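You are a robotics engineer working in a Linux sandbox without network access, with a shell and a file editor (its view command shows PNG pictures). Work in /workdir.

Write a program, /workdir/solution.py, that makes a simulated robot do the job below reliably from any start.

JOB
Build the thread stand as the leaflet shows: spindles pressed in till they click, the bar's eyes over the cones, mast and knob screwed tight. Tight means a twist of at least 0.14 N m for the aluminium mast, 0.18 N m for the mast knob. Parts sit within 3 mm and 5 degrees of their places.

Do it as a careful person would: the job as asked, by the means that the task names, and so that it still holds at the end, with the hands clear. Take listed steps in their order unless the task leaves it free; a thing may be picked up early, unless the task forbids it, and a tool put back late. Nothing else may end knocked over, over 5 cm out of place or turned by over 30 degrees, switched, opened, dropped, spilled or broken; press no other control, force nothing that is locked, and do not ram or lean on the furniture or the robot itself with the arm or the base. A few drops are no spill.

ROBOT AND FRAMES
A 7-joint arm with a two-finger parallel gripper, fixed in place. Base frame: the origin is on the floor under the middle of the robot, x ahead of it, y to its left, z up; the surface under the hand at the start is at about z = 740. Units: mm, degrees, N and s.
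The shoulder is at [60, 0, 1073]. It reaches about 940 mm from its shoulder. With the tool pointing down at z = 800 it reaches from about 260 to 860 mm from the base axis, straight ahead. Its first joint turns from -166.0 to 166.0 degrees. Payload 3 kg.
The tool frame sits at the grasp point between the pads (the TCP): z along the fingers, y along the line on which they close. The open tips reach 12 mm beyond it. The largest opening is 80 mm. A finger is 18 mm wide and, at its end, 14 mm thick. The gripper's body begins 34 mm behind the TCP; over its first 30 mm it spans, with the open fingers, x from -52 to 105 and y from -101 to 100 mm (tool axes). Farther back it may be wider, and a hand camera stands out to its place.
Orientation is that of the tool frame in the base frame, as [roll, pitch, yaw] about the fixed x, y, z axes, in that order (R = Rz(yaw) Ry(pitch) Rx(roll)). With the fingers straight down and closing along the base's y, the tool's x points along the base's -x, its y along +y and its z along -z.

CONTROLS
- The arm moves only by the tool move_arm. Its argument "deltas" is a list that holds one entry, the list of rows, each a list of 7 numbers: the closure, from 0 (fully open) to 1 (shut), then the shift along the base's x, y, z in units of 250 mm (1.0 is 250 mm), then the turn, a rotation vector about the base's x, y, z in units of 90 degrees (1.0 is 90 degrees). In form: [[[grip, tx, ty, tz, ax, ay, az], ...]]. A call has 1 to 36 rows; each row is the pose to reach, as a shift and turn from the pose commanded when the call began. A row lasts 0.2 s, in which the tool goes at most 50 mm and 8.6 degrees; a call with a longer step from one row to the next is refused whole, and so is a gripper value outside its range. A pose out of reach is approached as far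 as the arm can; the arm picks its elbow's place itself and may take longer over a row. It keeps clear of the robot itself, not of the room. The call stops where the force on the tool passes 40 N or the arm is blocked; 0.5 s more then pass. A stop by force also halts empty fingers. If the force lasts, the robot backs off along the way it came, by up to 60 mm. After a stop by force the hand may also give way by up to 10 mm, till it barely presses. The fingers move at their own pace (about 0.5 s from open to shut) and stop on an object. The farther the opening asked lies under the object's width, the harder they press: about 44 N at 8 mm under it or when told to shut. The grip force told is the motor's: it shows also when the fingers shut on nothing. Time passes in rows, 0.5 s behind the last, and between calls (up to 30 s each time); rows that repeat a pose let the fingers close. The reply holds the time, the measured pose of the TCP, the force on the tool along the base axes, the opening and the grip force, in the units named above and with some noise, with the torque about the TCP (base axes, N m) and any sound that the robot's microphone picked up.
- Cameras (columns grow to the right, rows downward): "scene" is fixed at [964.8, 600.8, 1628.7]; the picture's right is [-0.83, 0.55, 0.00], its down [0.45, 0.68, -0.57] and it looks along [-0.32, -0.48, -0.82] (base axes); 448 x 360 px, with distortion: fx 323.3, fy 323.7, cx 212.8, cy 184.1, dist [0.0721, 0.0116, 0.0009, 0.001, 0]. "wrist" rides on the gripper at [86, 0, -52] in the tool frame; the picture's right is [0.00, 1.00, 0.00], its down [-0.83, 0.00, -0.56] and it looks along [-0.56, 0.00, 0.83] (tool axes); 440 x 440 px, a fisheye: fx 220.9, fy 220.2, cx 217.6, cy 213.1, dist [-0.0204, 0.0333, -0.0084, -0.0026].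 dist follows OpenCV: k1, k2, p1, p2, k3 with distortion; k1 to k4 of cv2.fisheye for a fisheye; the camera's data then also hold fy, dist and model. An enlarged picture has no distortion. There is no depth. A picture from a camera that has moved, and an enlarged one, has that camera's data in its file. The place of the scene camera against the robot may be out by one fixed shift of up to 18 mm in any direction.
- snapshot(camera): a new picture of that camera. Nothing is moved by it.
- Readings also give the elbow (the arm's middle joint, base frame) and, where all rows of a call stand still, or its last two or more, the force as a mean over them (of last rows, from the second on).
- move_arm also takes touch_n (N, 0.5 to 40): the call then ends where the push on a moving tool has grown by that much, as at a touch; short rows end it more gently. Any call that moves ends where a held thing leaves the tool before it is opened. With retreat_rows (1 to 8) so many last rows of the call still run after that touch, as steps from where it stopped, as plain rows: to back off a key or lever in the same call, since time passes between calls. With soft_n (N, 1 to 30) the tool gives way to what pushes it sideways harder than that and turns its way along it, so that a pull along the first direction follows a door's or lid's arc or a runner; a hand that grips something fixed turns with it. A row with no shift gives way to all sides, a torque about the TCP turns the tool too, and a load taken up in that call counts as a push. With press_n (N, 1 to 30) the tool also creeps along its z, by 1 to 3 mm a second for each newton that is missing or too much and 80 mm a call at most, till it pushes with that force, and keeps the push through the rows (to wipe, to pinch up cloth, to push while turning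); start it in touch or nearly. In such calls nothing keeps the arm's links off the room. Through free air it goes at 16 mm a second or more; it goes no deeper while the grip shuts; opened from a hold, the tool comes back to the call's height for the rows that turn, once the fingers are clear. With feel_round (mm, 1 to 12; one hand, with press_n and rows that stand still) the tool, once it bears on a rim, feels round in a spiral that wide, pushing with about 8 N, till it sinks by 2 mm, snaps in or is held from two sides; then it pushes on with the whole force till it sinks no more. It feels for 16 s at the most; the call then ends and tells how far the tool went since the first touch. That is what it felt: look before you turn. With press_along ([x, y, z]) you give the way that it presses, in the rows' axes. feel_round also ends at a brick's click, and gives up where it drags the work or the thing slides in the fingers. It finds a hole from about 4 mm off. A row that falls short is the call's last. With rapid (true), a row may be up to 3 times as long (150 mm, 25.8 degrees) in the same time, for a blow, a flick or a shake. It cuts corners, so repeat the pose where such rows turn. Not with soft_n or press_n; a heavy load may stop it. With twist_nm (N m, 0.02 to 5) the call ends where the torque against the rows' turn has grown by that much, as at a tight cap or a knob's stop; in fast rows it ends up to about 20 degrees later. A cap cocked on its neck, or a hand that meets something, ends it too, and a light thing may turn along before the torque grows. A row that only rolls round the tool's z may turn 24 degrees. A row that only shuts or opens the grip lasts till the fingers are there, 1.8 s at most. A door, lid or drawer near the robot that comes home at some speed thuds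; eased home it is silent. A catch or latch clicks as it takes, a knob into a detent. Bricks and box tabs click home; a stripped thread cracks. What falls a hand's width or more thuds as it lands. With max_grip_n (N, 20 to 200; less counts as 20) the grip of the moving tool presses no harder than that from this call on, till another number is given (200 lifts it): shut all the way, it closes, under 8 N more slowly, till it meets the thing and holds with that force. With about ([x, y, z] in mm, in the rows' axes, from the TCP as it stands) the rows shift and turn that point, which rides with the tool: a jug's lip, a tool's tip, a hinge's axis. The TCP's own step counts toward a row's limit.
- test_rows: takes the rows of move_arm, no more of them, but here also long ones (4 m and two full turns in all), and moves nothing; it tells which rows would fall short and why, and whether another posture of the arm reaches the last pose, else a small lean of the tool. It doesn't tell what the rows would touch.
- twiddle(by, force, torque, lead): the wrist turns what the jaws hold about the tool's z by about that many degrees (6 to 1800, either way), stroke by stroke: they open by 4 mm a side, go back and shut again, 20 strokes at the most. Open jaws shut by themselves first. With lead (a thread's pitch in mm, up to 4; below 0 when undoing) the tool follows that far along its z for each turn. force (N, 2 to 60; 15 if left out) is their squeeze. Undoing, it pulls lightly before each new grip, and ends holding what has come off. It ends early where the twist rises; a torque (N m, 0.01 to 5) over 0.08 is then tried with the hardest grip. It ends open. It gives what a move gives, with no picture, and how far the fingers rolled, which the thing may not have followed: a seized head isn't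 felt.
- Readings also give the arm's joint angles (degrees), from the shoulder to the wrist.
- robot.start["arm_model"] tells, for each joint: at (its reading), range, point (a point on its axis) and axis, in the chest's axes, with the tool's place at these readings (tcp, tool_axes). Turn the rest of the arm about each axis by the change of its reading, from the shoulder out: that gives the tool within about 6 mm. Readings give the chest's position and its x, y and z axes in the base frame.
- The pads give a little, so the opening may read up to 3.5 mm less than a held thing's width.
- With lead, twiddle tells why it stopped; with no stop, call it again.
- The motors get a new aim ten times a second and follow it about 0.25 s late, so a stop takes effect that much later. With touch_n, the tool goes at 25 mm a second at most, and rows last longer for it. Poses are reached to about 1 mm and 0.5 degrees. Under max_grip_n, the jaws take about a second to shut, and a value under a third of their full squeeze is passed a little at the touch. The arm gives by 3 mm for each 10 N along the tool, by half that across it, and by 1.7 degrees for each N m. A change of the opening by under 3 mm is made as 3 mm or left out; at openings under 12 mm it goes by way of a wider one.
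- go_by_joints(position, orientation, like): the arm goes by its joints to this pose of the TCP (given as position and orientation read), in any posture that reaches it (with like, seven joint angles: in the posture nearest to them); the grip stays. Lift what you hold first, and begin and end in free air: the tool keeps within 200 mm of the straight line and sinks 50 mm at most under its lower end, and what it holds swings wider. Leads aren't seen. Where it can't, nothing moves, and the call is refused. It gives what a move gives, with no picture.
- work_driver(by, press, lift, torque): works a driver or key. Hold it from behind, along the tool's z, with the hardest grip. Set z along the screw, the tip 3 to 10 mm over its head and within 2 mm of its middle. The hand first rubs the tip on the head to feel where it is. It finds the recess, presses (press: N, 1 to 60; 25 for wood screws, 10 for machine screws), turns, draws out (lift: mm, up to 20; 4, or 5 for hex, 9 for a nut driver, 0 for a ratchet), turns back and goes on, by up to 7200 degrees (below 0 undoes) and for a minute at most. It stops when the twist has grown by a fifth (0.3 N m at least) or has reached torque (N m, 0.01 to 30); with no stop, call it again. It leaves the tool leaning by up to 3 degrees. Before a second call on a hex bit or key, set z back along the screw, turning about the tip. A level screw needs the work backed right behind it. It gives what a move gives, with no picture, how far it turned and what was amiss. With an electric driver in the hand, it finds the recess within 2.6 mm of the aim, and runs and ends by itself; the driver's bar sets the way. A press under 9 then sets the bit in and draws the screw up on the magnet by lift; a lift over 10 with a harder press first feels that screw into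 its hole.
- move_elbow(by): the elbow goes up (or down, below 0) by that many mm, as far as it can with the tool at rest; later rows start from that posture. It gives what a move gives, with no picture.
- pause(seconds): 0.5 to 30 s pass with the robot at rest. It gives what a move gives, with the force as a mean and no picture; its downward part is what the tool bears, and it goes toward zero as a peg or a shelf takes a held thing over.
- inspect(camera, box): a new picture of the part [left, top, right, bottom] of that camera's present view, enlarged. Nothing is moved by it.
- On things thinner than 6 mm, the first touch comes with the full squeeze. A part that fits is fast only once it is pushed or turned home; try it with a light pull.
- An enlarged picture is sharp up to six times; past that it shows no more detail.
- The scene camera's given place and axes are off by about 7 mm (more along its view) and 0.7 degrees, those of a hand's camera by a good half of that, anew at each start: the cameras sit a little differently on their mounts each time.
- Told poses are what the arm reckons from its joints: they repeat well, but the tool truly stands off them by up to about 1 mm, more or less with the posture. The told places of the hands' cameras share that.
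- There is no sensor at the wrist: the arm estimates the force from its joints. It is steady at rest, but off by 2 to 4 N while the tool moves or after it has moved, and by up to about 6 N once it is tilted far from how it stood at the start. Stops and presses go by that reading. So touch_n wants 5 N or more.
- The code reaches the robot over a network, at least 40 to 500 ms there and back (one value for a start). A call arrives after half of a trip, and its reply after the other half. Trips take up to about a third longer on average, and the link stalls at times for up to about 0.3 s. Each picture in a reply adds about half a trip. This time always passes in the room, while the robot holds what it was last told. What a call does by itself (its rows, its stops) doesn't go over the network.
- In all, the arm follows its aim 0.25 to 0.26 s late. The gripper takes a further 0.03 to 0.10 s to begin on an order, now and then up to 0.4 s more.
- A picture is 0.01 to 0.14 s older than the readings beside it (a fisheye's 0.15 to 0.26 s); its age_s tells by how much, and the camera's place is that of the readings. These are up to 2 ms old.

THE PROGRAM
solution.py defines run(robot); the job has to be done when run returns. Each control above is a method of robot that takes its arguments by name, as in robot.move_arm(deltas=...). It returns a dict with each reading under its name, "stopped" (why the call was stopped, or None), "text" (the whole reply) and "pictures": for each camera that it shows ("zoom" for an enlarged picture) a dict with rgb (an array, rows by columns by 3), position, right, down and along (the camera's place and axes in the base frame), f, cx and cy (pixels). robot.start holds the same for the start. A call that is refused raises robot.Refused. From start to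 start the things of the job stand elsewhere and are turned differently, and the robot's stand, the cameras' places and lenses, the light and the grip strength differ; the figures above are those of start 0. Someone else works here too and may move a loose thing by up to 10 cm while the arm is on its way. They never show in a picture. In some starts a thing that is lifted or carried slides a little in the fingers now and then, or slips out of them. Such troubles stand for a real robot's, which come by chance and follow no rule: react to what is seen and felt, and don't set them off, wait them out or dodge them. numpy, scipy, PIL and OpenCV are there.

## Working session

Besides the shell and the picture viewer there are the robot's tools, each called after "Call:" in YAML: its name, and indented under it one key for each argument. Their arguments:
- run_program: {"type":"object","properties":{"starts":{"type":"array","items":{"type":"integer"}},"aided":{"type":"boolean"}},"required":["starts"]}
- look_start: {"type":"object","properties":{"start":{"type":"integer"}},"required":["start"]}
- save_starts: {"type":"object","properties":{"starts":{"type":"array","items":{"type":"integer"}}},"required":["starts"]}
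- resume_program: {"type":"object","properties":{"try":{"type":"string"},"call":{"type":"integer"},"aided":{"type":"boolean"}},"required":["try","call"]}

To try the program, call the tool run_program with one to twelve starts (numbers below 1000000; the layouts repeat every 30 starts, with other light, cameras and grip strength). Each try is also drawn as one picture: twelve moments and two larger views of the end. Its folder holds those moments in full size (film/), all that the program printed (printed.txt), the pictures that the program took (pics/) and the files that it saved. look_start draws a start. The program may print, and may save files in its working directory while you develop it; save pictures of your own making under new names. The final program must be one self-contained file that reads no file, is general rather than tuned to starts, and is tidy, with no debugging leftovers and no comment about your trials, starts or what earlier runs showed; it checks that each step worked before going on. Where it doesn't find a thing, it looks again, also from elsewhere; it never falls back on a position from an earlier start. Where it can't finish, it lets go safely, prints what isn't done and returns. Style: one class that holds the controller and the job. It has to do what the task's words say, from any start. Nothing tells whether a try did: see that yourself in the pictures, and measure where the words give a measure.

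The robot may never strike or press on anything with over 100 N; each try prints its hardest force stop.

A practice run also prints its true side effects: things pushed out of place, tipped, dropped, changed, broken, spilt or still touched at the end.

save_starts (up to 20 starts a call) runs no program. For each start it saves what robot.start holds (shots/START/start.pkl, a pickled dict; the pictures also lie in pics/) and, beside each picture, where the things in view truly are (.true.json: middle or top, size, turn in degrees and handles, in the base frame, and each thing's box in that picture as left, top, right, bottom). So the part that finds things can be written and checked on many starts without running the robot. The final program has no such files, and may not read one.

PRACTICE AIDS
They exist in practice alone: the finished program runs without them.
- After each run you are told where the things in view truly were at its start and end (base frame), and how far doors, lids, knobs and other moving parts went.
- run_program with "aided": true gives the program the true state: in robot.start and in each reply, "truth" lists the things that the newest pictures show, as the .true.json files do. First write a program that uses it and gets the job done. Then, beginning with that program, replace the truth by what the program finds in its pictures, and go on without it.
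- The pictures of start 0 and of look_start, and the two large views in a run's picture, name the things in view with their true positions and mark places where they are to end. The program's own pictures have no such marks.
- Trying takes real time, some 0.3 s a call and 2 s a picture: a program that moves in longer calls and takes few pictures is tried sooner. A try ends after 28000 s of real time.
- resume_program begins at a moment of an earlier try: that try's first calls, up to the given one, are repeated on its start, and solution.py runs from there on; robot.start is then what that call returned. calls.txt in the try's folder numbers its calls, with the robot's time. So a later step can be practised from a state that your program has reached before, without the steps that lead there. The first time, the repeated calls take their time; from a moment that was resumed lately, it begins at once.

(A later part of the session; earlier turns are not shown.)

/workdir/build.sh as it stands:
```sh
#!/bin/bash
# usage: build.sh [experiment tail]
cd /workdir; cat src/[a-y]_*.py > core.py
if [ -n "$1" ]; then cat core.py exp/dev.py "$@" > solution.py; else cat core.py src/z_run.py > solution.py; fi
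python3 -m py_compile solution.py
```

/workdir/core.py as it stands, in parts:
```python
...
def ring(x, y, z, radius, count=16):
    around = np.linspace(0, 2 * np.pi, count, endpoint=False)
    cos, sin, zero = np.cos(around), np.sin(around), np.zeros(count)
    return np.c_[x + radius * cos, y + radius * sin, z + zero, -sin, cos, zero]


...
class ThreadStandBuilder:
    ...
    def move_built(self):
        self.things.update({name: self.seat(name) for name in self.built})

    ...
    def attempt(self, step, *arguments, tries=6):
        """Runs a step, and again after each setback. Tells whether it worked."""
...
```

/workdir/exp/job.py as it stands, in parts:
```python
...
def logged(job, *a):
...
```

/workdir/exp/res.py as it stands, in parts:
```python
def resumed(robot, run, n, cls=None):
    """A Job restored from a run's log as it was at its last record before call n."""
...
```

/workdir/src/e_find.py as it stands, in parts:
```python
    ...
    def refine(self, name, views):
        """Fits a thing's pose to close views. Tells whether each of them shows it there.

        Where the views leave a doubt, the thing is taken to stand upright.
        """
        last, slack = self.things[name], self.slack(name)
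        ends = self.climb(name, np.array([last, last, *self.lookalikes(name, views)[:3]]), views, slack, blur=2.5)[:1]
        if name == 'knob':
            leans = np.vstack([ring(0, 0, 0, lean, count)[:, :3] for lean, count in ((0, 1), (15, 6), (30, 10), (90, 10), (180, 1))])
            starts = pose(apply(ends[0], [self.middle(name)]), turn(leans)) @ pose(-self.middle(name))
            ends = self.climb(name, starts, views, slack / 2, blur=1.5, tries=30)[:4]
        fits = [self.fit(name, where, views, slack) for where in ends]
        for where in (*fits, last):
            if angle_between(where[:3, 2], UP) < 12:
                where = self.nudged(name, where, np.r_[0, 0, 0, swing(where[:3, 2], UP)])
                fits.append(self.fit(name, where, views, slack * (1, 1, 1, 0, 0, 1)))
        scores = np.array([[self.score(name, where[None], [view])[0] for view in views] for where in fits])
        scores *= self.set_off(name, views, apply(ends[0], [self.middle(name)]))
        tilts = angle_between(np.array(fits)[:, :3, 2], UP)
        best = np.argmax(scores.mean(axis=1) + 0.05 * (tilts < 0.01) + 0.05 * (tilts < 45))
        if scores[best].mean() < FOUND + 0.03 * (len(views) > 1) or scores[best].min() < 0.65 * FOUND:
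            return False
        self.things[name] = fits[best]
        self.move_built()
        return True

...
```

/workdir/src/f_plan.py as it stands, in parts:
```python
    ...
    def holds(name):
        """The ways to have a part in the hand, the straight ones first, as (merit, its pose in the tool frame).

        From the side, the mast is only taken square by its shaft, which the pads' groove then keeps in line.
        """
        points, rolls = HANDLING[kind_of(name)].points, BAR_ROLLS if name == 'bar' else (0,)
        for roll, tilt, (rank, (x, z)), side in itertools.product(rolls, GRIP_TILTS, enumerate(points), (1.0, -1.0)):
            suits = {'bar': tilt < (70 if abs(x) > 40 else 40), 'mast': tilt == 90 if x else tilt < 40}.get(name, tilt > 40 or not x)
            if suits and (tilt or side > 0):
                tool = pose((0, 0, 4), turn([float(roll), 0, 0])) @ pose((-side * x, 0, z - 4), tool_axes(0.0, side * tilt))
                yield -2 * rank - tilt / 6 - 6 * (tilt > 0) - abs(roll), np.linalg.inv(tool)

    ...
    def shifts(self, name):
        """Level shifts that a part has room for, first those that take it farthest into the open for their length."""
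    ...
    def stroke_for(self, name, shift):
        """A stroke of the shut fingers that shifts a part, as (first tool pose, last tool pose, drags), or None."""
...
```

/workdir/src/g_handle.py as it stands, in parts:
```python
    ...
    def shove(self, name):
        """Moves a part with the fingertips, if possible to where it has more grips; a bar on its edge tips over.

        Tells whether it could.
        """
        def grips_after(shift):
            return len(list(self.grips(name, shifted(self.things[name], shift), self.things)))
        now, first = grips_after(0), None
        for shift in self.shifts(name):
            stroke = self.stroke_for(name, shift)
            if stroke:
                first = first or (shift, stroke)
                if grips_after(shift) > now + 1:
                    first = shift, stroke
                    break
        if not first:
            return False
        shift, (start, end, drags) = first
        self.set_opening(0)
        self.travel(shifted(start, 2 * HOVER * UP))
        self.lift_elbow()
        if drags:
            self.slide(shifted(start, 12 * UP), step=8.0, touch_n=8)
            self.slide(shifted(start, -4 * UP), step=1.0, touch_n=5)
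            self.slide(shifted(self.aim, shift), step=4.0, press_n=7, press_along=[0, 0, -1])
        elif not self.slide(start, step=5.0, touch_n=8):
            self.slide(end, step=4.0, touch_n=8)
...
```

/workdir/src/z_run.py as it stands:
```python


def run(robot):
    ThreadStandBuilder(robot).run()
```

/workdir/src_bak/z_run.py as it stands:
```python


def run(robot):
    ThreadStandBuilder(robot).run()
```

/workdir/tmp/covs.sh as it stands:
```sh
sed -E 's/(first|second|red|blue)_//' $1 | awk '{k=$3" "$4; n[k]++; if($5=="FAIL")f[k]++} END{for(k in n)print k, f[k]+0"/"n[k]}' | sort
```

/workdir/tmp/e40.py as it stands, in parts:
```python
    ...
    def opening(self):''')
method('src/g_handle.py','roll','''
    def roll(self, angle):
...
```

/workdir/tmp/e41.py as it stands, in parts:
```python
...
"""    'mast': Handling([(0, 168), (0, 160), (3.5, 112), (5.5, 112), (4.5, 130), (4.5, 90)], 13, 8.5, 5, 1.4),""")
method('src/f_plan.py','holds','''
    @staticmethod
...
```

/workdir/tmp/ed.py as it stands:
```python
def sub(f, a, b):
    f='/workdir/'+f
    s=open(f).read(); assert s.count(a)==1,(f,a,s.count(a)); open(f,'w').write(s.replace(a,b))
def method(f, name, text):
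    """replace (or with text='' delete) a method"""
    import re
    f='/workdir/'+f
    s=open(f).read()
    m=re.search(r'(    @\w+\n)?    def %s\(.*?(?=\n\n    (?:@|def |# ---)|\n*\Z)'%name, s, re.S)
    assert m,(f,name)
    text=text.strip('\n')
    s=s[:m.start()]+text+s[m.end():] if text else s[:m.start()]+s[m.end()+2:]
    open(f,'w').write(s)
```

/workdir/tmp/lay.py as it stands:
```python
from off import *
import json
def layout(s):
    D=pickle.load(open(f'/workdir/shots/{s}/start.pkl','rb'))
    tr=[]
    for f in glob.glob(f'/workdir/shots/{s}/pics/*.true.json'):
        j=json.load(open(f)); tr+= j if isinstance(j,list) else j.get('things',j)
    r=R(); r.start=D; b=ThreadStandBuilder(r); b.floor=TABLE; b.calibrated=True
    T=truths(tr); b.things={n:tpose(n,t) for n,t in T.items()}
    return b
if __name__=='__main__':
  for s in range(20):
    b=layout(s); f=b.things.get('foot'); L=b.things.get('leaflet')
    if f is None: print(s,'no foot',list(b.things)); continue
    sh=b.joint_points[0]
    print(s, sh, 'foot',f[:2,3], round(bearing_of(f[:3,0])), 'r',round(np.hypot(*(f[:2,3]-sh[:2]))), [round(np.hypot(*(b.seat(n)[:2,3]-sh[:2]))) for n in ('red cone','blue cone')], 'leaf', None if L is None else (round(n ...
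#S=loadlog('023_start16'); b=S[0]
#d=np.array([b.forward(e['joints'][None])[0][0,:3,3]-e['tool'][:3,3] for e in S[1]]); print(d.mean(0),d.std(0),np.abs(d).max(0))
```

```bash
cd /workdir/tmp; python3 - <<'E'
from ed import sub
sub('src/g_handle.py','''        now, first = grips_after(0), None
        for shift in self.shifts(name):
            stroke = self.stroke_for(name, shift)
            if stroke:
                first = first or (shift, stroke)
                if grips_after(shift) > now + 1:
                    first = shift, stroke
                    break
        if not first:
            return False
        shift, (start, end, drags) = first
''','''        now, chosen = grips_after(0), None
        for shift in self.shifts(name):
            move = self.stroke_for(name, shift)
            if move and grips_after(shift) > now + 1:
                chosen = shift, move
                break
            if move and not chosen:
                chosen = shift, move
        if not chosen:
            return False
        shift, (start, end, drags) = chosen
''')
sub('src/e_find.py','''            leans = np.vstack([ring(0, 0, 0, lean, count)[:, :3] for lean, count in ((0, 1), (15, 6), (30, 10), (90, 10), (180, 1))])
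''','''            leans = np.vstack([ring(0, 0, 0, *circle)[:, :3] for circle in ((0, 1), (15, 6), (30, 10), (90, 10), (180, 1))])
''')
sub('src/f_plan.py','''            suits = {'bar': tilt < (70 if abs(x) > 40 else 40), 'mast': tilt == 90 if x else tilt < 40}.get(name, tilt > 40 or not x)
            if suits and (tilt or side > 0):
''','''            suits = {'bar': tilt < (70 if abs(x) > 40 else 40), 'mast': tilt == 90 if x else tilt < 40}
            if suits.get(name, tilt > 40 or not x) and (tilt or side > 0):
''')
E
sleep 500; cat cov2.txt
```

```text
132 12 bar 0 OK r=652 leaf=[ -55. -148.] foot=[57. 31.] z=760 3s []
175 15 bar 0 OK r=714 leaf=[ -35. -240.] foot=[-49. -33.] z=760 1s []
80 0 bar 0 OK r=771 leaf=[  95. -287.] foot=[ 47. -37.] z=760 2s []
192 12 bar 0 OK r=560 leaf=[-143.  -68.] foot=[-62.  32.] z=760 27s ['shove']
166 6 bar 0 OK r=799 leaf=[ -24. -223.] foot=[80. 39.] z=760 36s ['shove']
3 3 bar 0 FAIL r=903 leaf=[ 303. -274.] foot=[ 23. 327.] z=744 62s []
63 3 bar 0 FAIL r=946 leaf=[ 205. -343.] foot=[120. 256.] z=744 54s []
98 18 bar 90 OK r=643 leaf=[  17. -147.] foot=[-86.  79.] z=750 90s ['shove']
158 18 bar 90 OK r=630 leaf=[  26. -132.] foot=[-101.   71.] z=750 143s ['shove', 'shove']
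55 15 bar 90 OK r=870 leaf=[  96. -381.] foot=[  82. -173.] z=750 30s ['shove']
72 12 bar 90 OK r=667 leaf=[  18. -143.] foot=[109.  84.] z=750 103s ['shove']
183 3 bar 90 FAIL r=885 leaf=[  33. -298.] foot=[134.  79.] z=750 31s []
5 5 blue_cone 95 FAIL r=834 leaf=[-152. -291.] foot=[-176.  -31.] z=762 31s ['shove']
46 6 bar 90 OK r=872 leaf=[ 202. -244.] foot=[133. 260.] z=758 105s ['shove']
108 8 blue_cone 95 FAIL r=879 leaf=[-236. -373.] foot=[ 216. -167.] z=762 19s []
138 18 first_holder 115 FAIL r=538 leaf=[-86. -41.] foot=[-57. -66.] z=759 16s []
86 6 first_holder 115 OK r=643 leaf=[-436.   20.] foot=[-218. -335.] z=759 6s ['pick first holder']
43 3 first_holder 115 OK r=601 leaf=[-245.   51.] foot=[-106. -297.] z=759 37s ['shove', 'pick first holder', 'pick first holder']
178 18 first_spindle 90 OK r=608 leaf=[  54. -107.] foot=[-139.   65.] z=754 2s []
92 12 first_spindle 90 OK r=612 leaf=[ 71. -63.] foot=[ 94. 179.] z=754 2s []
152 12 first_spindle 90 OK r=554 leaf=[-110.  -58.] foot=[-43.  62.] z=746 28s ['shove']
32 12 first_spindle 90 OK r=624 leaf=[ -39. -115.] foot=[48. 66.] z=746 13s ['pick first spindle']
135 15 first_spindle 90 OK r=727 leaf=[  73. -240.] foot=[ 59. -33.] z=762 2s []
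23 3 first_spindle 90 OK r=799 leaf=[ 113. -208.] foot=[ 23. 125.] z=746 42s ['shove']
```

```bash
cd /workdir; ./build.sh; grep -n -E "MOUNT|DROPPED|Setback|RESULT|survey (first spindle|knob)" runs/042_start77/full.txt | cut -c1-200 | head -70
```

```text
26:[25s cpu 24] survey first spindle at [676.71 346.33 787.86] tilt 0.0 yaw 80.6 err [  1.71   0.33 -12.14] true yaw 80.0
35:[25s cpu 24] survey knob at [582.08 360.19 741.89] tilt 9.3 yaw -0.2 err [ 2.08 -0.81 -6.11] true yaw 18.0
60:[72s cpu 33] MOUNT first spindle
81:[113s cpu 35] DROPPED first spindle from [641.9  87.1 880.5] [([671.0, 74.0, 762.0], -150.0), ([685.0, 405.0, 800.0], 80.0)]
82:Setback: injected.
84:[115s cpu 35] MOUNT first spindle
102:[130s cpu 41] survey knob at [580.29 359.99 751.91] tilt 1.1 yaw 0.2 err [ 0.29 -1.01  3.91] true yaw 18.0
105:[130s cpu 41] survey first spindle at [670.38  73.92 761.64] tilt 89.9 yaw 29.1 err [-0.62 -0.08 -0.36] true yaw -150.0
154:[220s cpu 47] MOUNT second spindle
175:[252s cpu 50] DROPPED second spindle from [636.2 227.9 880.5] [([642.0, 87.0, 809.0], -15.0), ([546.0, 256.0, 746.0], 166.0)]
176:Setback: injected.
178:[254s cpu 50] MOUNT second spindle
195:[270s cpu 56] survey knob at [580.07 359.57 752.41] tilt 1.1 yaw 0.2 err [ 0.07 -1.43  4.41] true yaw 18.0
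198:[270s cpu 56] survey first spindle at [641.83  86.73 808.5 ] tilt 0.0 yaw 96.3 err [-0.17 -0.27 -0.5 ] true yaw -15.0
219:Setback: the second spindle cannot be gripped.
221:[362s cpu 105] MOUNT second spindle
240:Setback: the second spindle cannot be gripped.
242:[443s cpu 159] MOUNT second spindle
309:[675s cpu 286] survey knob at [580.03 360.29 751.93] tilt 8.9 yaw -0.2 err [ 0.03 -0.71  3.93] true yaw 18.0
312:[675s cpu 286] survey first spindle at [641.83  86.73 808.5 ] tilt 0.0 yaw 96.3 err [-0.17 -0.27 -0.5 ] true yaw -15.0
333:Setback: the second spindle cannot be gripped.
335:[739s cpu 308] MOUNT second spindle
412:Setback: the second spindle cannot be gripped.
414:[1015s cpu 433] MOUNT second spindle
451:[1077s cpu 441] MOUNT mast
496:[1243s cpu 445] MOUNT first holder
511:Setback: the first holder is not in the fingers.
514:[1270s cpu 448] MOUNT first holder
533:[1285s cpu 453] survey knob at [580.24 359.65 752.93] tilt 7.8 yaw -0.1
536:[1285s cpu 453] survey first spindle at [641.59  87.56 808.5 ] tilt 0.0 yaw 96.3
558:[1323s cpu 457] DROPPED first holder from [590.4  25.  881.4] []
559:Setback: injected.
561:[1325s cpu 457] MOUNT first holder
578:[1341s cpu 462] survey knob at [580.24 359.65 752.93] tilt 7.8 yaw -0.1
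581:[1341s cpu 462] survey first spindle at [641.59  87.56 808.5 ] tilt 0.0 yaw 96.3
620:[1400s cpu 467] MOUNT second holder
643:[1439s cpu 470] DROPPED second holder from [698.9 206.7 913.9] [([709.0, 181.0, 756.0], -160.0), ([641.0, 87.0, 786.0], 39.0)]
644:Setback: injected.
646:[1440s cpu 470] MOUNT second holder
663:[1458s cpu 476] survey knob at [580.42 360.47 750.88] tilt 6.1 yaw -0.1 err [ 0.42 -0.53  2.88] true yaw 18.0
666:[1458s cpu 476] survey first spindle at [641.56  87.27 808.5 ] tilt 0.0 yaw 96.3 err [-0.44  0.27 -0.5 ] true yaw -15.0
706:[1524s cpu 483] MOUNT red cone
745:[1586s cpu 489] MOUNT blue cone
785:[1650s cpu 494] MOUNT bar
807:[1688s cpu 498] DROPPED bar from [710.  272.7 998.9] [([736.0, 301.0, 752.0], 99.0)]
808:Setback: injected.
810:[1690s cpu 498] MOUNT bar
824:[1703s cpu 512] survey knob at [580.31 359.95 750.21] tilt 8.1 yaw -0.2 err [ 0.31 -1.05  2.21] true yaw 18.0
827:[1703s cpu 512] survey first spindle at [641.07  87.16 808.5 ] tilt 0.0 yaw 96.3 err [-0.93  0.16 -0.5 ] true yaw -15.0
867:[1770s cpu 519] MOUNT knob
888:[1809s cpu 524] DROPPED knob from [746.3 152.  993.3] [([761.0, 195.0, 748.0], 68.0)]
889:Setback: injected.
891:[1811s cpu 524] MOUNT knob
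908:[1830s cpu 528] survey first spindle at [641.36  86.83 808.5 ] tilt 0.0 yaw 96.3 err [-0.64 -0.17 -0.5 ] true yaw -15.0
913:[1830s cpu 528] survey knob at [762.57 196.05 749.77] tilt 7.7 yaw -0.1 err [1.57 1.05 1.77] true yaw 68.0
988:Setback: the knob cannot be gripped.
990:[2065s cpu 604] MOUNT knob
1058:Setback: the knob cannot be gripped.
1060:[2261s cpu 666] MOUNT knob
1127:Setback: the knob cannot be gripped.
1129:[2461s cpu 733] MOUNT knob
1198:Setback: the knob cannot be gripped.
1200:[2669s cpu 804] MOUNT knob
1269:Setback: the knob cannot be gripped.
1271:RESULT failed knob
1281:RESULT missing ['knob']
```

```bash
sleep 420; cd /workdir/tmp; tail -n +25 cov2.txt; pgrep -f cov.py | wc -l
```

```text
160 0 first_spindle 90 OK r=812 leaf=[  79. -334.] foot=[ 17. -75.] z=746 30s ['shove']
100 0 first_spindle 90 FAIL r=864 leaf=[ -56. -400.] foot=[-133.  -94.] z=746 39s []
131 11 knob 180 FAIL r=533 leaf=[ 77. -25.] foot=[127.  10.] z=748 14s []
105 5 knob 180 FAIL r=592 leaf=[ 33. -57.] foot=[106.  64.] z=748 21s []
51 11 mast 89 OK r=597 leaf=[ 52. -94.] foot=[ 60. -20.] z=767 12s ['shove', 'shove']
25 5 mast 89 OK r=706 leaf=[ 109. -162.] foot=[112. -65.] z=751 6s ['shove', 'pick mast']
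205 5 mast 89 OK r=805 leaf=[ -10. -273.] foot=[-47. -94.] z=751 2s ['shove']
102 2 mast 89 FAIL r=877 leaf=[ 221. -333.] foot=[-169. -176.] z=751 68s ['shove', 'shove', 'shove', 'shove', 'shove', 'shove', 'shove', 'shove', 'shove', 'shove']
164 4 second_holder 0 FAIL r=922 leaf=[-362. -314.] foot=[-358.   19.] z=756 21s []
96 16 second_holder 115 OK r=768 leaf=[-119. -221.] foot=[ -55. -216.] z=759 15s ['pick second holder', 'pick second holder']
59 19 second_spindle 90 OK r=639 leaf=[  68. -157.] foot=[ 38. -23.] z=762 2s []
24 4 second_spindle 90 OK r=705 leaf=[ 292. -115.] foot=[323.  78.] z=754 4s []
101 1 second_spindle 90 OK r=745 leaf=[  67. -267.] foot=[-112.   34.] z=746 4s []
16 16 second_spindle 90 OK r=836 leaf=[ 229. -257.] foot=[104.  96.] z=746 79s ['shove', 'shove', 'pick second spindle']
144 4 second_spindle 90 OK r=845 leaf=[ 218. -288.] foot=[215. -76.] z=746 86s ['shove', 'shove']
41 1 second_spindle 90 OK r=856 leaf=[ 106. -374.] foot=[-109.  147.] z=746 4s []
204 4 second_spindle 90 FAIL r=872 leaf=[  44. -341.] foot=[ 34. -91.] z=746 30s []
3
```

```bash
cd /workdir/tmp; bash covs.sh cov2.txt; grep -c FAIL cov2.txt; wc -l cov2.txt; pgrep -f cov.py | wc -l; cd ..; sed -n 195,222p runs/042_start77/full.txt | cut -c1-170; sed -n 886,920p runs/042_start77/full.txt | cut -c1-170
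```

```text
bar 0 2/7
bar 90 1/6
cone 95 2/2
holder 0 1/1
holder 115 1/4
knob 180 2/2
mast 89 1/4
spindle 90 5/18
15
44 cov2.txt
0
[270s cpu 56] survey knob at [580.07 359.57 752.41] tilt 1.1 yaw 0.2 err [ 0.07 -1.43  4.41] true yaw 18.0
[270s cpu 56] survey rack at [730.44 406.83 754.  ] tilt 0.0 yaw 80.4
[270s cpu 56] survey tray at [ 714.68 -110.12  744.  ] tilt 0.0 yaw 90.1 err [-0.32 -0.12  0.  ] true yaw 90.0
[270s cpu 56] survey first spindle at [641.83  86.73 808.5 ] tilt 0.0 yaw 96.3 err [-0.17 -0.27 -0.5 ] true yaw -15.0
[270s cpu 56] survey second spindle at [546.19 257.16 748.13] tilt 93.5 yaw 166.3 err [0.19 1.16 2.13] true yaw 166.0
  #112 move_arm  p[596.7, 286.4, 908.1] d[-0.3 -0.1 -0.4] F[1.2, -0.5, -0.1] T[0.1, 0.02, 0.05] w10.0 g0.1 q[  16   22   12  114   -8   44 -177]
  #113 inspect
[280s cpu 56] refine second spindle True [0.65] at [546.25 257.15 746.43] tilt 88.7 yaw -13.0 err [0.25 1.15 0.43] true yaw 166.0
  #114 move_arm  p[575.9, 207.1, 906.7] d[ 0.3  0.8 -0.1] F[1.6, 2.0, 2.0] T[-0.19, 0.04, -0.04] w10.0 g0.0 q[ 22  15   0 126   0  39 -98]
  #115 inspect
[285s cpu 57] refine second spindle True [0.63, 0.64] at [545.71 256.19 745.99] tilt 90.3 yaw 166.4 err [-0.29  0.19 -0.01] true yaw 166.0
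  #116 move_arm  p[575.9, 206.8, 906.6] d[ 0.2  0.3 -0.2] F[1.42, 1.84, 1.97] T[-0.12, 0.09, 0.04] w0.0 g33.3 q[ 22  15   0 126   0  39 -98]
  #117 move_arm  p[550.4, 180.0, 808.3] d[-0.2  0.2  0.2] F[-1.5, 1.5, 0.2] T[-0.09, -0.28, 0.11] w0.0 g32.7 q[   9   32    9  114    2   58 -164]
  #118 go_by_joints {'position': [550.4, 180.0, 808.3], 'orientation': [179.7, 24.0, -0.2], 'like': [18.048217219798328, 31.31296490672032, 9.894512268648196e-15, 113.852
  #119 move_arm {'touch_n': 8} p[550.6, 180.2, 757.8] d[ 0.   0.4 -0.3] F[1.7, 1.2, 1.5] T[-0.12, -0.08, 0.11] w0.0 g32.4 q[  15   38    3  112    6   53 -167]
  #120 move_arm {'touch_n': 8} p[550.6, 229.0, 759.8] d[0. 0. 0.] F[-0.4, 1.7, 1.6] T[-0.08, -0.17, 0.07] w0.0 g32.2 q[  19   40    4  108    8   55 -163] stopped in row 
  #121 move_arm  p[550.7, 221.6, 759.7] d[ 0.1 -0.   0.2] F[-0.1, 2.6, 0.5] T[-0.21, -0.05, 0.15] w0.0 g32.2 q[  18   39    4  109    7   54 -164]
  #122 move_arm  p[551.1, 221.0, 809.3] d[ 0.5 -0.6 -0.3] F[1.5, 2.0, 0.2] T[-0.18, 0.14, 0.07] w0.0 g32.5 q[  18   33    5  111    7   59 -163]
  #123 move_arm  p[602.2, 311.2, 906.5] d[-0.2 -0.2  0.1] F[2.9, 1.0, 1.3] T[-0.1, 0.26, 0.0] w0.0 g32.5 q[  24   25    6  110   -4   46 -163]
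  #124 inspect
[337s cpu 87] refine second spindle True [0.65] at [545.86 274.31 745.82] tilt 89.9 yaw -13.1 err [-0.14 -0.69 -0.18] true yaw 167.0
  #125 move_arm  p[575.3, 223.4, 906.3] d[ 0.1 -0.1  0.1] F[0.3, 1.1, 2.0] T[-0.12, 0.03, 0.02] w0.0 g32.1 q[ 30  16  -7 125   3  40 -99]
  #126 inspect
[342s cpu 88] refine second spindle True [0.54, 0.65] at [544.43 274.98 743.51] tilt 87.4 yaw 165.4 err [-1.57 -0.02 -2.49] true yaw 167.0
Setback: the second spindle cannot be gripped.
  #127 move_arm  p[575.3, 223.4, 906.3] d[ 0.1 -0.1  0. ] F[0.31, 0.96, 1.91] T[-0.12, 0.02, 0.02] w10.0 g0.1 q[ 30  16  -7 125   3  40 -99]
[362s cpu 105] MOUNT second spindle
  #128 move_arm  p[574.3, 224.1, 903.9] d[ 0.5 -0.1 -0. ] F[0.0, 0.9, 2.0] T[-0.06, -0.02, 0.07] w10.0 g0.1 q[ 30  16  -7 125   3  39 -99]
  #572 pause {'seconds': 3} p[746.3, 152.0, 993.3] d[-0.4 -0.  -0.3] F[2.62, 0.25, 1.1] T[0.04, 0.19, 0.07] w0.0 g32.4 q[ 24  32 -14  85   9  64  66]
  #573 snapshot
[1809s cpu 524] DROPPED knob from [746.3 152.  993.3] [([761.0, 195.0, 748.0], 68.0)]
Setback: injected.
  #574 move_arm  p[746.3, 152.0, 993.3] d[-0.4 -0.  -0.3] F[2.62, 0.19, 1.18] T[0.0, 0.19, 0.05] w10.0 g0.1 q[ 24  32 -14  85   9  64  66]
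[1811s cpu 524] MOUNT knob
  #575 move_arm  p[646.5, 227.7, 1033.7] d[-0.4  0.3  0. ] F[3.8, 1.2, 2.1] T[-0.11, 0.32, 0.13] w10.0 g0.1 q[ 18  10   3 115   4  43 -28]
  #576 move_arm  p[546.6, 303.2, 1074.1] d[-0.5  0.5  0.4] F[5.7, -0.4, 1.1] T[0.04, 0.48, 0.16] w10.0 g0.1 q[  21   -6   11  134    6   26 -123]
  #577 move_arm  p[484.7, 349.6, 1098.9] d[-0.  -0.2  0.1] F[5.2, 1.3, 1.7] T[-0.11, 0.49, 0.13] w10.0 g0.0 q[  31  -13    8  142   -1   17 -174]
  #578 inspect
  #579 move_arm  p[582.2, 133.0, 1098.8] d[-0.7  0.4  0. ] F[3.7, 1.6, 2.3] T[-0.1, 0.46, 0.02] w10.0 g0.0 q[  19  -15   -5  144   -5   17 -174]
  #580 inspect
  #581 move_arm  p[587.8, -105.6, 1098.4] d[-0.6  0.1 -0.4] F[2.5, -0.4, 3.1] T[0.09, 0.43, 0.08] w10.0 g0.1 q[   6  -15  -18  144  -10   17 -174]
  #582 inspect
[1830s cpu 528] search knob 0.49 (array([762.57, 196.05, 749.77]), array([-0.06, -0.12,  0.99]))
[1830s cpu 528] survey foot at [635.02 144.48 757.5 ] tilt 0.0 yaw 96.3 err [ 0.02 -0.52  0.5 ] true yaw 96.0
[1830s cpu 528] survey leaflet [524.55 221.63 740.  ]
[1830s cpu 528] survey mast at [635.02 144.48 858.  ] tilt 0.0 yaw 96.3 err [ 0.02 -0.52  0.  ] true yaw 57.0
[1830s cpu 528] survey red cone at [641.36  86.83 825.5 ] tilt 0.0 yaw 96.3 err [ 0.36 -1.17  0.5 ] true yaw -74.0
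[1830s cpu 528] survey blue cone at [628.67 202.13 825.5 ] tilt 0.0 yaw 96.3 err [-0.33 -0.87  0.5 ] true yaw 154.0
[1830s cpu 528] survey rack at [730.44 406.83 754.  ] tilt 0.0 yaw 80.4
[1830s cpu 528] survey tray at [ 714.68 -110.12  744.  ] tilt 0.0 yaw 90.1 err [-0.32 -0.12  0.  ] true yaw 90.0
[1830s cpu 528] survey first spindle at [641.36  86.83 808.5 ] tilt 0.0 yaw 96.3 err [-0.64 -0.17 -0.5 ] true yaw -15.0
[1830s cpu 528] survey second spindle at [628.67 202.13 808.5 ] tilt 0.0 yaw 96.3 err [-0.33 -0.87 -0.5 ] true yaw 46.0
[1830s cpu 528] survey first holder at [641.36  86.83 786.  ] tilt 0.0 yaw 96.3 err [ 0.36 -0.17  0.  ] true yaw 39.0
[1830s cpu 528] survey second holder at [628.67 202.13 786.  ] tilt 0.0 yaw 96.3 err [-0.33  0.13  0.  ] true yaw -114.0
[1830s cpu 528] survey bar at [635.02 144.48 941.  ] tilt 0.0 yaw 96.3 err [0.02 0.48 0.  ] true yaw 96.0
[1830s cpu 528] survey knob at [762.57 196.05 749.77] tilt 7.7 yaw -0.1 err [1.57 1.05 1.77] true yaw 68.0
  #583 move_arm  p[799.7, 206.2, 881.4] d[-0.2  0.2  0.6] F[1.8, 0.1, 1.5] T[0.02, 0.06, 0.15] w10.0 g0.1 q[  15   53    1   65   -1   62 -179]
  #584 inspect
[1838s cpu 529] refine knob True [0.82] at [761.79 195.53 748.72] tilt 179.6 yaw 0.0 err [0.79 0.53 0.72] true yaw 68.0
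  #585 move_arm  p[772.3, 158.6, 880.2] d[0.5 0.4 0.5] F[2.7, -0.4, 1.3] T[0.02, 0.25, -0.03] w10.0 g0.1 q[ 23  45 -14  81  12  56 -99]
  #586 inspect
[1844s cpu 531] refine knob True [0.78, 0.82] at [761.06 195.31 747.7 ] tilt 178.8 yaw -0.0 err [ 0.06  0.31 -0.3 ] true yaw 68.0
  #587 move_arm  p[772.3, 158.6, 880.3] d[0.4 0.3 0.5] F[2.59, -0.37, 1.14] T[0.02, 0.23, -0.02] w0.0 g32.7 q[ 23  45 -14  81  12  55 -99]
```

```bash
cd /workdir
cat > exp/x.py <<'E'

def run(robot):
    b = resumed(robot, '042_start77', 586)
    def job():
        for name in ('knob',):
            if b.attempt(b.mount, name): b.built.append(name); b.move_built()
        print('RESULT', b.built[-1])
    b.run = job
    logged(b)
E
./build.sh exp/job.py exp/res.py exp/x.py; sed -n 580,592p runs/042_start77/calls.txt | cut -c1-120
```

```text
580 1826.3 s inspect
581 1829.5 s move_arm
582 1829.8 s inspect
583 1838.3 s move_arm
584 1838.6 s inspect
585 1844.2 s move_arm
586 1844.4 s inspect
587 1860.1 s move_arm
588 1864.1 s move_arm
589 1867.9 s move_arm
590 1869.2 s move_elbow
591 1870.6 s go_by_joints
592 1873.8 s move_arm
```

Call:
resume_program:
  try: "042_start77"
  call: 586
  aided: true

```text
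start 77: the program ran to its end; ended at 2194 s after 83 calls; force stops 0; side effects: none; picture: runs/044_start77/film.png
truly, at the start (base frame, mm): oblong iron foot middle [636.0, 145.0, 757.0], turned 96.0 degrees; cone holder middle [719.0, -57.0, 764.0], turned 100.0 degrees; red thread cone middle [833.0, 8.0, 792.0], turned 55.0 degrees; cone holder middle [592.0, -57.0, 756.0], turned 26.0 degrees; blue thread cone middle [580.0, -165.0, 792.0], turned 27.0 degrees; thread guide bar middle [771.0, 375.0, 760.0], turned 80.0 degrees; wooden spindle middle [675.0, 346.0, 800.0], turned 80.0 degrees; wooden spindle middle [685.0, 405.0, 800.0], turned 80.0 degrees; aluminium mast middle [697.0, 476.0, 844.0], turned 80.0 degrees; mast knob middle [580.0, 361.0, 748.0], turned 18.0 degrees; thread stand leaflet middle [431.0, 215.0, 873.0], turned 93.0 degrees
truly, at the end (base frame, mm): oblong iron foot middle [635.0, 145.0, 757.0], turned 96.0 degrees; cone holder middle [629.0, 202.0, 786.0], turned -114.0 degrees; red thread cone middle [641.0, 88.0, 825.0], turned -74.0 degrees; cone holder middle [641.0, 87.0, 786.0], turned 39.0 degrees; blue thread cone middle [629.0, 203.0, 825.0], turned 154.0 degrees; thread guide bar middle [636.0, 144.0, 941.0], turned 96.0 degrees; wooden spindle middle [642.0, 87.0, 809.0], turned -15.0 degrees; wooden spindle middle [629.0, 203.0, 809.0], turned 46.0 degrees; aluminium mast middle [635.0, 145.0, 858.0], turned 57.0 degrees; mast knob middle [635.0, 145.0, 953.0], turned 53.0 degrees; thread stand leaflet middle [429.0, 214.0, 873.0], turned 94.0 degrees; cone board middle [715.0, -110.0, 744.0], turned 90.0 degrees
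RESULT knob
```

```bash
cd /workdir; grep -v "^  #" runs/044_start77/full.txt | cut -c1-190 | head -50
cat > exp/x.py <<'E'

def run(robot):
    b = resumed(robot, '042_start77', 115)
    def job():
        for name in ('second spindle',):
            if b.attempt(b.mount, name): b.built.append(name); b.move_built()
        print('RESULT', b.built[-1])
    b.run = job
    logged(b)
E
./build.sh exp/job.py exp/res.py exp/x.py
```

```text
[1844s cpu 1] MOUNT knob
[1847s cpu 2] refine knob True [0.81] at [761.31 194.64 748.32] tilt 178.7 yaw -0.0 err [ 0.31 -0.36  0.32] true yaw 68.0
[1853s cpu 3] refine knob True [0.81, 0.75] at [761.17 195.26 747.47] tilt 178.4 yaw -0.0 err [ 0.17  0.26 -0.53] true yaw 68.0
[1853s cpu 16] take knob point [ 3. -0. -2.] tilt 135.0 tool [762.3  192.17 757.38] lean (array([43.82, 15.96, -0.  ]), np.float64(109.98056124472213))
[1882s cpu 17] refine knob True [0.8, 0.79, 0.52] at [761.41 195.22 747.69] tilt 178.8 yaw 0.0 err [ 0.41  0.22 -0.31] true yaw 68.0
[1893s cpu 17] put_down knob [754.62 -65.99 765.45]
       seen 0.37 1 141 [ 0.53  0.26 -0.62] [-0.   -0.02 -0.  ]
[1904s cpu 18] check_hold knob shift [0. 0. 0.] turn [0. 0. 0.] score 0.17 at [749.6  -59.97 788.98] tilt 100.0 yaw 156.2 err [-0.4   0.03 -0.02] true yaw -129.0
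[1917s cpu 19] refine knob True [0.65] at [760.13 -52.55 762.51] tilt 92.6 yaw 43.5 err [-0.87  0.45 -0.49] true yaw -139.0
[1923s cpu 20] refine knob True [0.67, 0.42] at [760.36 -52.79 763.02] tilt 89.0 yaw 40.4 err [-0.64  0.21  0.02] true yaw -139.0
[1923s cpu 22] take knob point [ 3. -0. 15.] tilt 60.0 tool [755.76 -47.59 766.14] lean (array([-21.26, -19.73,   0.  ]), np.float64(-49.17589785939703))
[1936s cpu 24] refine knob True [0.67, 0.43, 0.31] at [760.19 -52.86 763.33] tilt 89.7 yaw 41.2 err [-0.81  0.14  0.33] true yaw -139.0
       seen 0.57 1 141 [16.63  0.14  9.19] [ 0.   -7.79 -0.01]
       seen 0.33 2 141 [-0.    0.09 -0.1 ] [-0.    0.32  0.  ]
[1959s cpu 25] check_hold knob shift [-0.  0.  0.] turn [0. 0. 0.] score 0.44 at [ 635.24  144.55 1011.27] tilt 0.1 yaw -103.4 err [ 0.24 -0.45  0.27] true yaw 163.0
[1959s cpu 25] lower knob [634.35 141.74 966.73] (array([ 58.29, -14.23,   0.  ]), np.float64(-103.71804144876597)) foot at [635.02 144.48 757.5 ] tilt 0.0 yaw 96.3 err [ 0.02 -0.52  0.5 ] t
[1969s cpu 25] take knob point [ 0. -0. 15.] tilt 0.0 tool [635.02 144.48 967.07] lean (array([ 0., -0.,  0.]), np.float64(-43.71804144876597))
[2128s cpu 26] refine bar True [0.69] at [635.42 144.27 941.1 ] tilt 0.0 yaw 96.4 err [-0.58  0.27  0.1 ] true yaw 96.0
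[2134s cpu 27] refine bar True [0.69, 0.68] at [635.59 144.31 940.85] tilt 0.0 yaw 96.3 err [-0.41  0.31 -0.15] true yaw 96.0
[2134s cpu 27] off_seat bar (np.float64(0.6198719087207348), np.float64(0.00011459665254114654), np.float64(0.02730222578441044))
[2134s cpu 27] take knob point [ 0. -0. 15.] tilt 0.0 tool [635.02 144.48 961.  ] lean (array([ 0., -0.,  0.]), np.float64(-63.71804144876598))
[2183s cpu 27] last_turn knob 0.5
[2188s cpu 28] refine knob True [0.33] at [634.81 145.1  954.15] tilt 0.0 yaw 0.2 err [-0.19  0.1   1.15] true yaw 53.0
[2193s cpu 29] refine knob True [0.33, 0.61] at [634.9  144.85 953.75] tilt 0.0 yaw 0.0 err [-0.1  -0.15  0.75] true yaw 53.0
[2193s cpu 29] off_seat knob (np.float64(0.8486086339223569), np.float64(0.00011459665254114654), np.float64(0.0))
RESULT knob
[2193s cpu 29] END 407 MB
```

Call:
resume_program:
  try: "042_start77"
  call: 115
  aided: true

```text
start 77: the program ran to its end; ended at 1001 s after 201 calls; force stops 0; side effects: none; picture: runs/045_start77/film.png
truly, at the start (base frame, mm): oblong iron foot middle [636.0, 145.0, 757.0], turned 96.0 degrees; cone holder middle [719.0, -57.0, 764.0], turned 100.0 degrees; red thread cone middle [833.0, 8.0, 792.0], turned 55.0 degrees; cone holder middle [592.0, -57.0, 756.0], turned 26.0 degrees; blue thread cone middle [580.0, -165.0, 792.0], turned 27.0 degrees; thread guide bar middle [771.0, 375.0, 760.0], turned 80.0 degrees; wooden spindle middle [675.0, 346.0, 800.0], turned 80.0 degrees; wooden spindle middle [685.0, 405.0, 800.0], turned 80.0 degrees; aluminium mast middle [697.0, 476.0, 844.0], turned 80.0 degrees; mast knob middle [580.0, 361.0, 748.0], turned 18.0 degrees; thread stand leaflet middle [431.0, 215.0, 873.0],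 turned 93.0 degrees
truly, at the end (base frame, mm): oblong iron foot middle [636.0, 145.0, 757.0], turned 96.0 degrees; cone holder middle [719.0, -57.0, 764.0], turned 100.0 degrees; red thread cone middle [833.0, 8.0, 792.0], turned 55.0 degrees; cone holder middle [592.0, -57.0, 756.0], turned 26.0 degrees; blue thread cone middle [580.0, -165.0, 792.0], turned 27.0 degrees; thread guide bar middle [771.0, 375.0, 760.0], turned 80.0 degrees; wooden spindle middle [642.0, 87.0, 809.0], turned -15.0 degrees; wooden spindle middle [629.0, 203.0, 809.0], turned -138.0 degrees; aluminium mast middle [697.0, 476.0, 844.0], turned 80.0 degrees; thread stand leaflet middle [431.0, 215.0, 873.0], turned 93.0 degrees; mast board middle [731.0, 407.0, 754.0], turned 80.0 degrees; cone board middle [715.0, -110.0, 744.0], turned 90.0 degrees
the second spindle cannot be gripped. | the second spindle does not go into its place. | RESULT second spindle
```

```bash
cd /workdir; grep -E -v "^  #|survey" runs/045_start77/full.txt | cut -c1-190 | head -80; grep -n "press_n" runs/045_start77/full.txt | cut -c1-220
```

```text
[285s cpu 1] MOUNT second spindle
[288s cpu 1] refine second spindle True [0.65] at [545.36 253.59 747.45] tilt 87.1 yaw 164.9 err [-0.64 -2.41  1.45] true yaw 166.0
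[293s cpu 2] refine second spindle True [0.65, 0.56] at [544.26 256.97 743.18] tilt 87.0 yaw 164.9 err [-1.74  0.97 -2.82] true yaw 166.0
[338s cpu 26] refine second spindle True [0.59] at [548.76 265.   744.47] tilt 89.8 yaw -13.6 err [-2.24 -4.   -1.53] true yaw 166.0
[343s cpu 26] refine second spindle True [0.63, 0.66] at [549.87 268.46 745.03] tilt 88.8 yaw 165.7 err [-1.13 -0.54 -0.97] true yaw 166.0
[397s cpu 56] refine second spindle True [0.68] at [554.69 254.09 747.2 ] tilt 89.9 yaw 165.9 err [-1.31 -0.91  1.2 ] true yaw 166.0
[404s cpu 57] refine second spindle True [0.67, 0.67] at [555.21 254.46 745.57] tilt 90.0 yaw 165.9 err [-0.79 -0.54 -0.43] true yaw 166.0
[456s cpu 92] refine second spindle True [0.69] at [554.9  264.86 745.03] tilt 87.8 yaw -12.7 err [-1.1   0.86 -0.97] true yaw 166.0
[461s cpu 93] refine second spindle True [0.68, 0.64] at [555.39 264.27 746.04] tilt 90.0 yaw -14.0 err [-0.61  0.27  0.04] true yaw 166.0
[514s cpu 124] refine second spindle True [0.68] at [558.57 258.56 745.79] tilt 87.0 yaw 164.1 err [-0.43 -1.44 -0.21] true yaw 163.0
[521s cpu 124] refine second spindle True [0.61, 0.57] at [559.02 259.85 745.21] tilt 90.0 yaw 163.4 err [ 0.02 -0.15 -0.79] true yaw 163.0
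[580s cpu 156] refine second spindle True [0.68] at [552.61 273.3  746.1 ] tilt 89.8 yaw -17.0 err [-0.39 -0.7   0.1 ] true yaw 163.0
[584s cpu 156] refine second spindle True [0.66, 0.65] at [552.62 273.27 746.13] tilt 90.3 yaw 163.1 err [-0.38 -0.73  0.13] true yaw 163.0
Setback: the second spindle cannot be gripped.
[587s cpu 156] MOUNT second spindle
[589s cpu 157] refine second spindle True [0.69] at [552.7  271.83 747.47] tilt 89.4 yaw 162.5 err [-0.3  -2.17  1.47] true yaw 163.0
[594s cpu 157] refine second spindle True [0.65, 0.67] at [552.55 273.35 746.12] tilt 90.2 yaw 163.0 err [-0.45 -0.65  0.12] true yaw 163.0
[642s cpu 185] refine second spindle True [0.7] at [560.64 267.89 746.58] tilt 88.8 yaw -16.6 err [0.64 0.89 0.58] true yaw 163.0
[648s cpu 185] refine second spindle True [0.7, 0.61] at [559.92 266.78 745.56] tilt 89.8 yaw -17.0 err [-0.08 -0.22 -0.44] true yaw 163.0
[690s cpu 205] refine second spindle True [0.7] at [567.9  259.22 745.57] tilt 91.5 yaw 164.0 err [-0.1   0.22 -0.43] true yaw 163.0
[695s cpu 206] refine second spindle True [0.69, 0.65] at [567.71 259.01 745.44] tilt 90.1 yaw 163.0 err [-0.29  0.01 -0.56] true yaw 163.0
[750s cpu 232] refine second spindle True [0.62] at [568.95 264.98 747.15] tilt 87.5 yaw 163.9 err [-2.05 -3.02  1.15] true yaw 163.0
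[755s cpu 233] refine second spindle True [0.63, 0.63] at [570.33 267.55 745.34] tilt 90.1 yaw 163.0 err [-0.67 -0.45 -0.66] true yaw 163.0
[805s cpu 257] refine second spindle False [0.0] at [593.67 344.07 745.34] tilt 90.1 yaw 163.0 err [ 3.67 71.07 -0.66] true yaw 160.0
[816s cpu 261] search second spindle 0.56 (array([589.59, 272.46, 746.06]), array([ 0.34,  0.94, -0.01]))
[825s cpu 262] refine second spindle True [0.7] at [589.85 273.57 745.62] tilt 87.7 yaw -18.5 err [-0.15  0.57 -0.38] true yaw 160.0
[830s cpu 263] refine second spindle True [0.68, 0.59] at [589.51 272.8  745.65] tilt 89.7 yaw -19.6 err [-0.49 -0.2  -0.35] true yaw 160.0
[830s cpu 274] take second spindle point [10.5 -0.  64. ] tilt 90.0 tool [594.26 283.37 756.05] lean (array([ 1.43,  4.83, -0.  ]), np.float64(-109.6393606052018))
[847s cpu 275] refine second spindle True [0.68, 0.59, 0.62] at [589.59 272.88 745.76] tilt 89.8 yaw -19.7 err [-0.41 -0.12 -0.24] true yaw 160.0
[857s cpu 275] put_down second spindle [577.31 577.38 745.98]
       seen 0.31 1 141 [0.2  0.14 0.65] [ 0.  -2.8 -0. ]
       seen 0.20 2 141 [0.05 0.38 0.42] [-0.   -2.26  0.01]
[867s cpu 276] check_hold second spindle shift [0.05 0.38 0.42] turn [-0.   -2.26  0.01] score 0.54 at [524.26 574.63 795.28] tilt 87.5 yaw 0.3 err [-0.74 -0.37 -0.72] true yaw -88.0
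[881s cpu 277] refine second spindle True [0.71] at [526.4  574.22 746.06] tilt 88.6 yaw 6.7 err [0.4  0.22 0.06] true yaw -87.0
[886s cpu 277] refine second spindle True [0.66, 0.7] at [525.18 574.24 745.64] tilt 89.8 yaw 21.5 err [-0.82  0.24 -0.36] true yaw -87.0
Setback: the second spindle cannot be gripped.
[888s cpu 277] MOUNT second spindle
[890s cpu 277] refine second spindle True [0.76] at [524.17 573.98 745.81] tilt 87.1 yaw -176.8 err [-1.83 -0.02 -0.19] true yaw -87.0
[896s cpu 278] refine second spindle True [0.72, 0.54] at [525.14 574.16 745.62] tilt 90.1 yaw -26.7 err [-0.86  0.16 -0.38] true yaw -87.0
[896s cpu 282] take second spindle point [-10.5  -0.   64. ] tilt 75.0 tool [536.65 574.7  756.1 ] lean (array([-0.66, 15.08,  0.  ]), np.float64(2.703976492285177))
[912s cpu 282] refine second spindle True [0.72, 0.54, 0.58] at [525.16 574.2  745.61] tilt 90.1 yaw -17.3 err [-0.84  0.2  -0.39] true yaw -87.0
[938s cpu 284] refine foot True [0.59] at [634.96 145.58 757.5 ] tilt 0.0 yaw 96.1 err [-1.04  0.58  0.5 ] true yaw 96.0
       seen 0.25 1 141 [-2.78  0.49  0.43] [-0.01 -0.55 -0.03]
       seen 0.21 2 141 [-2.78  0.62  0.42] [-0.01 -0.41 -0.02]
[942s cpu 286] check_hold second spindle shift [-2.78  0.62  0.42] turn [-0.01 -0.41 -0.02] score 0.45 at [628.38 203.07 869.59] tilt 0.4 yaw -88.6 err [-0.62  0.07 -2.41] true yaw -141.0
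[942s cpu 286] lower second spindle [629.17 213.58 824.44] (array([-75.39,  -1.52,   0.  ]), np.float64(-88.87169910132826)) foot at [634.96 145.58 757.5 ] tilt 0.0 yaw 96.1 err [-1.04  0.58
Setback: the second spindle does not go into its place.
[955s cpu 286] MOUNT second spindle
[958s cpu 286] refine foot True [0.6] at [635.21 145.9  757.5 ] tilt 0.0 yaw 96.1 err [-0.79  0.9   0.5 ] true yaw 96.0
       seen 0.29 1 141 [-2.83  0.22  0.33] [-0.04 -0.48 -0.15]
[958s cpu 287] check_hold second spindle shift [-0.  0.  0.] turn [-0. -0. -0.] score 0.25 at [628.49 202.94 847.28] tilt 0.2 yaw -88.6 err [-0.51 -0.06 -2.72] true yaw -139.0
[958s cpu 287] lower second spindle [629.44 213.9  824.44] (array([-75.39,  -1.5 ,   0.  ]), np.float64(-88.8830457370809)) foot at [635.21 145.9  757.5 ] tilt 0.0 yaw 96.1 err [-0.79  0.9  
Setback: the second spindle does not go into its place.
[971s cpu 287] MOUNT second spindle
[975s cpu 288] refine foot True [0.63] at [635.24 144.99 757.5 ] tilt 0.0 yaw 96.3 err [-0.76 -0.01  0.5 ] true yaw 96.0
[979s cpu 288] refine foot True [0.63, 0.59] at [635.15 144.91 757.5 ] tilt 0.0 yaw 96.3 err [-0.85 -0.09  0.5 ] true yaw 96.0
[986s cpu 289] refine foot True [0.59] at [635.11 145.43 757.5 ] tilt 0.0 yaw 96.2 err [-0.89  0.43  0.5 ] true yaw 96.0
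       seen 0.32 1 141 [-2.07  0.38  0.43] [-0.01 -0.   -0.02]
[986s cpu 290] check_hold second spindle shift [-0.  0.  0.] turn [-0. -0. -0.] score 0.35 at [629.07 203.09 847.64] tilt 0.3 yaw -88.7 err [-0.93  1.09 -2.36] true yaw -139.0
[986s cpu 290] lower second spindle [629.27 213.43 824.44] (array([-75.39,  -1.57,   0.  ]), np.float64(-88.82836496389422)) foot at [635.11 145.43 757.5 ] tilt 0.0 yaw 96.2 err [-0.89  0.43
RESULT second spindle
[1001s cpu 290] END 477 MB
13:  #125 move_arm {'press_n': 7, 'press_along': [0, 0, -1]} p[552.0, 297.1, 765.8] d[0. 0. 0.] F[1.0, 0.6, 7.5] T[-0.09, -0.1, 0.01] w0.0 g31.9 q[  24   42    4  102    9   58 -158]
41:  #149 move_arm {'press_n': 7, 'press_along': [0, 0, -1]} p[562.1, 291.4, 766.1] d[0. 0. 0.] F[0.0, -1.7, 6.8] T[-0.29, -0.19, 0.2] w0.0 g32.2 q[  24   44    5   98    2   61 -168]
123:  #217 move_arm {'press_n': 7, 'press_along': [0, 0, -1]} p[581.9, 297.3, 766.2] d[0. 0. 0.] F[0.2, 0.7, 6.0] T[-0.21, -0.27, 0.22] w0.0 g32.4 q[23 62  2 67 15 93 19]
272:  #314 move_arm {'press_n': 14, 'feel_round': 4, 'press_along': [0, 0, -1]} p[629.2, 213.3, 820.8] d[0. 0. 0.] F[-0.47, 5.06, 10.17] T[0.23, 0.01, -0.01] w10.4 g41.8 q[ 39  62  -2  73 -52 103 -37] the tool went since
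```

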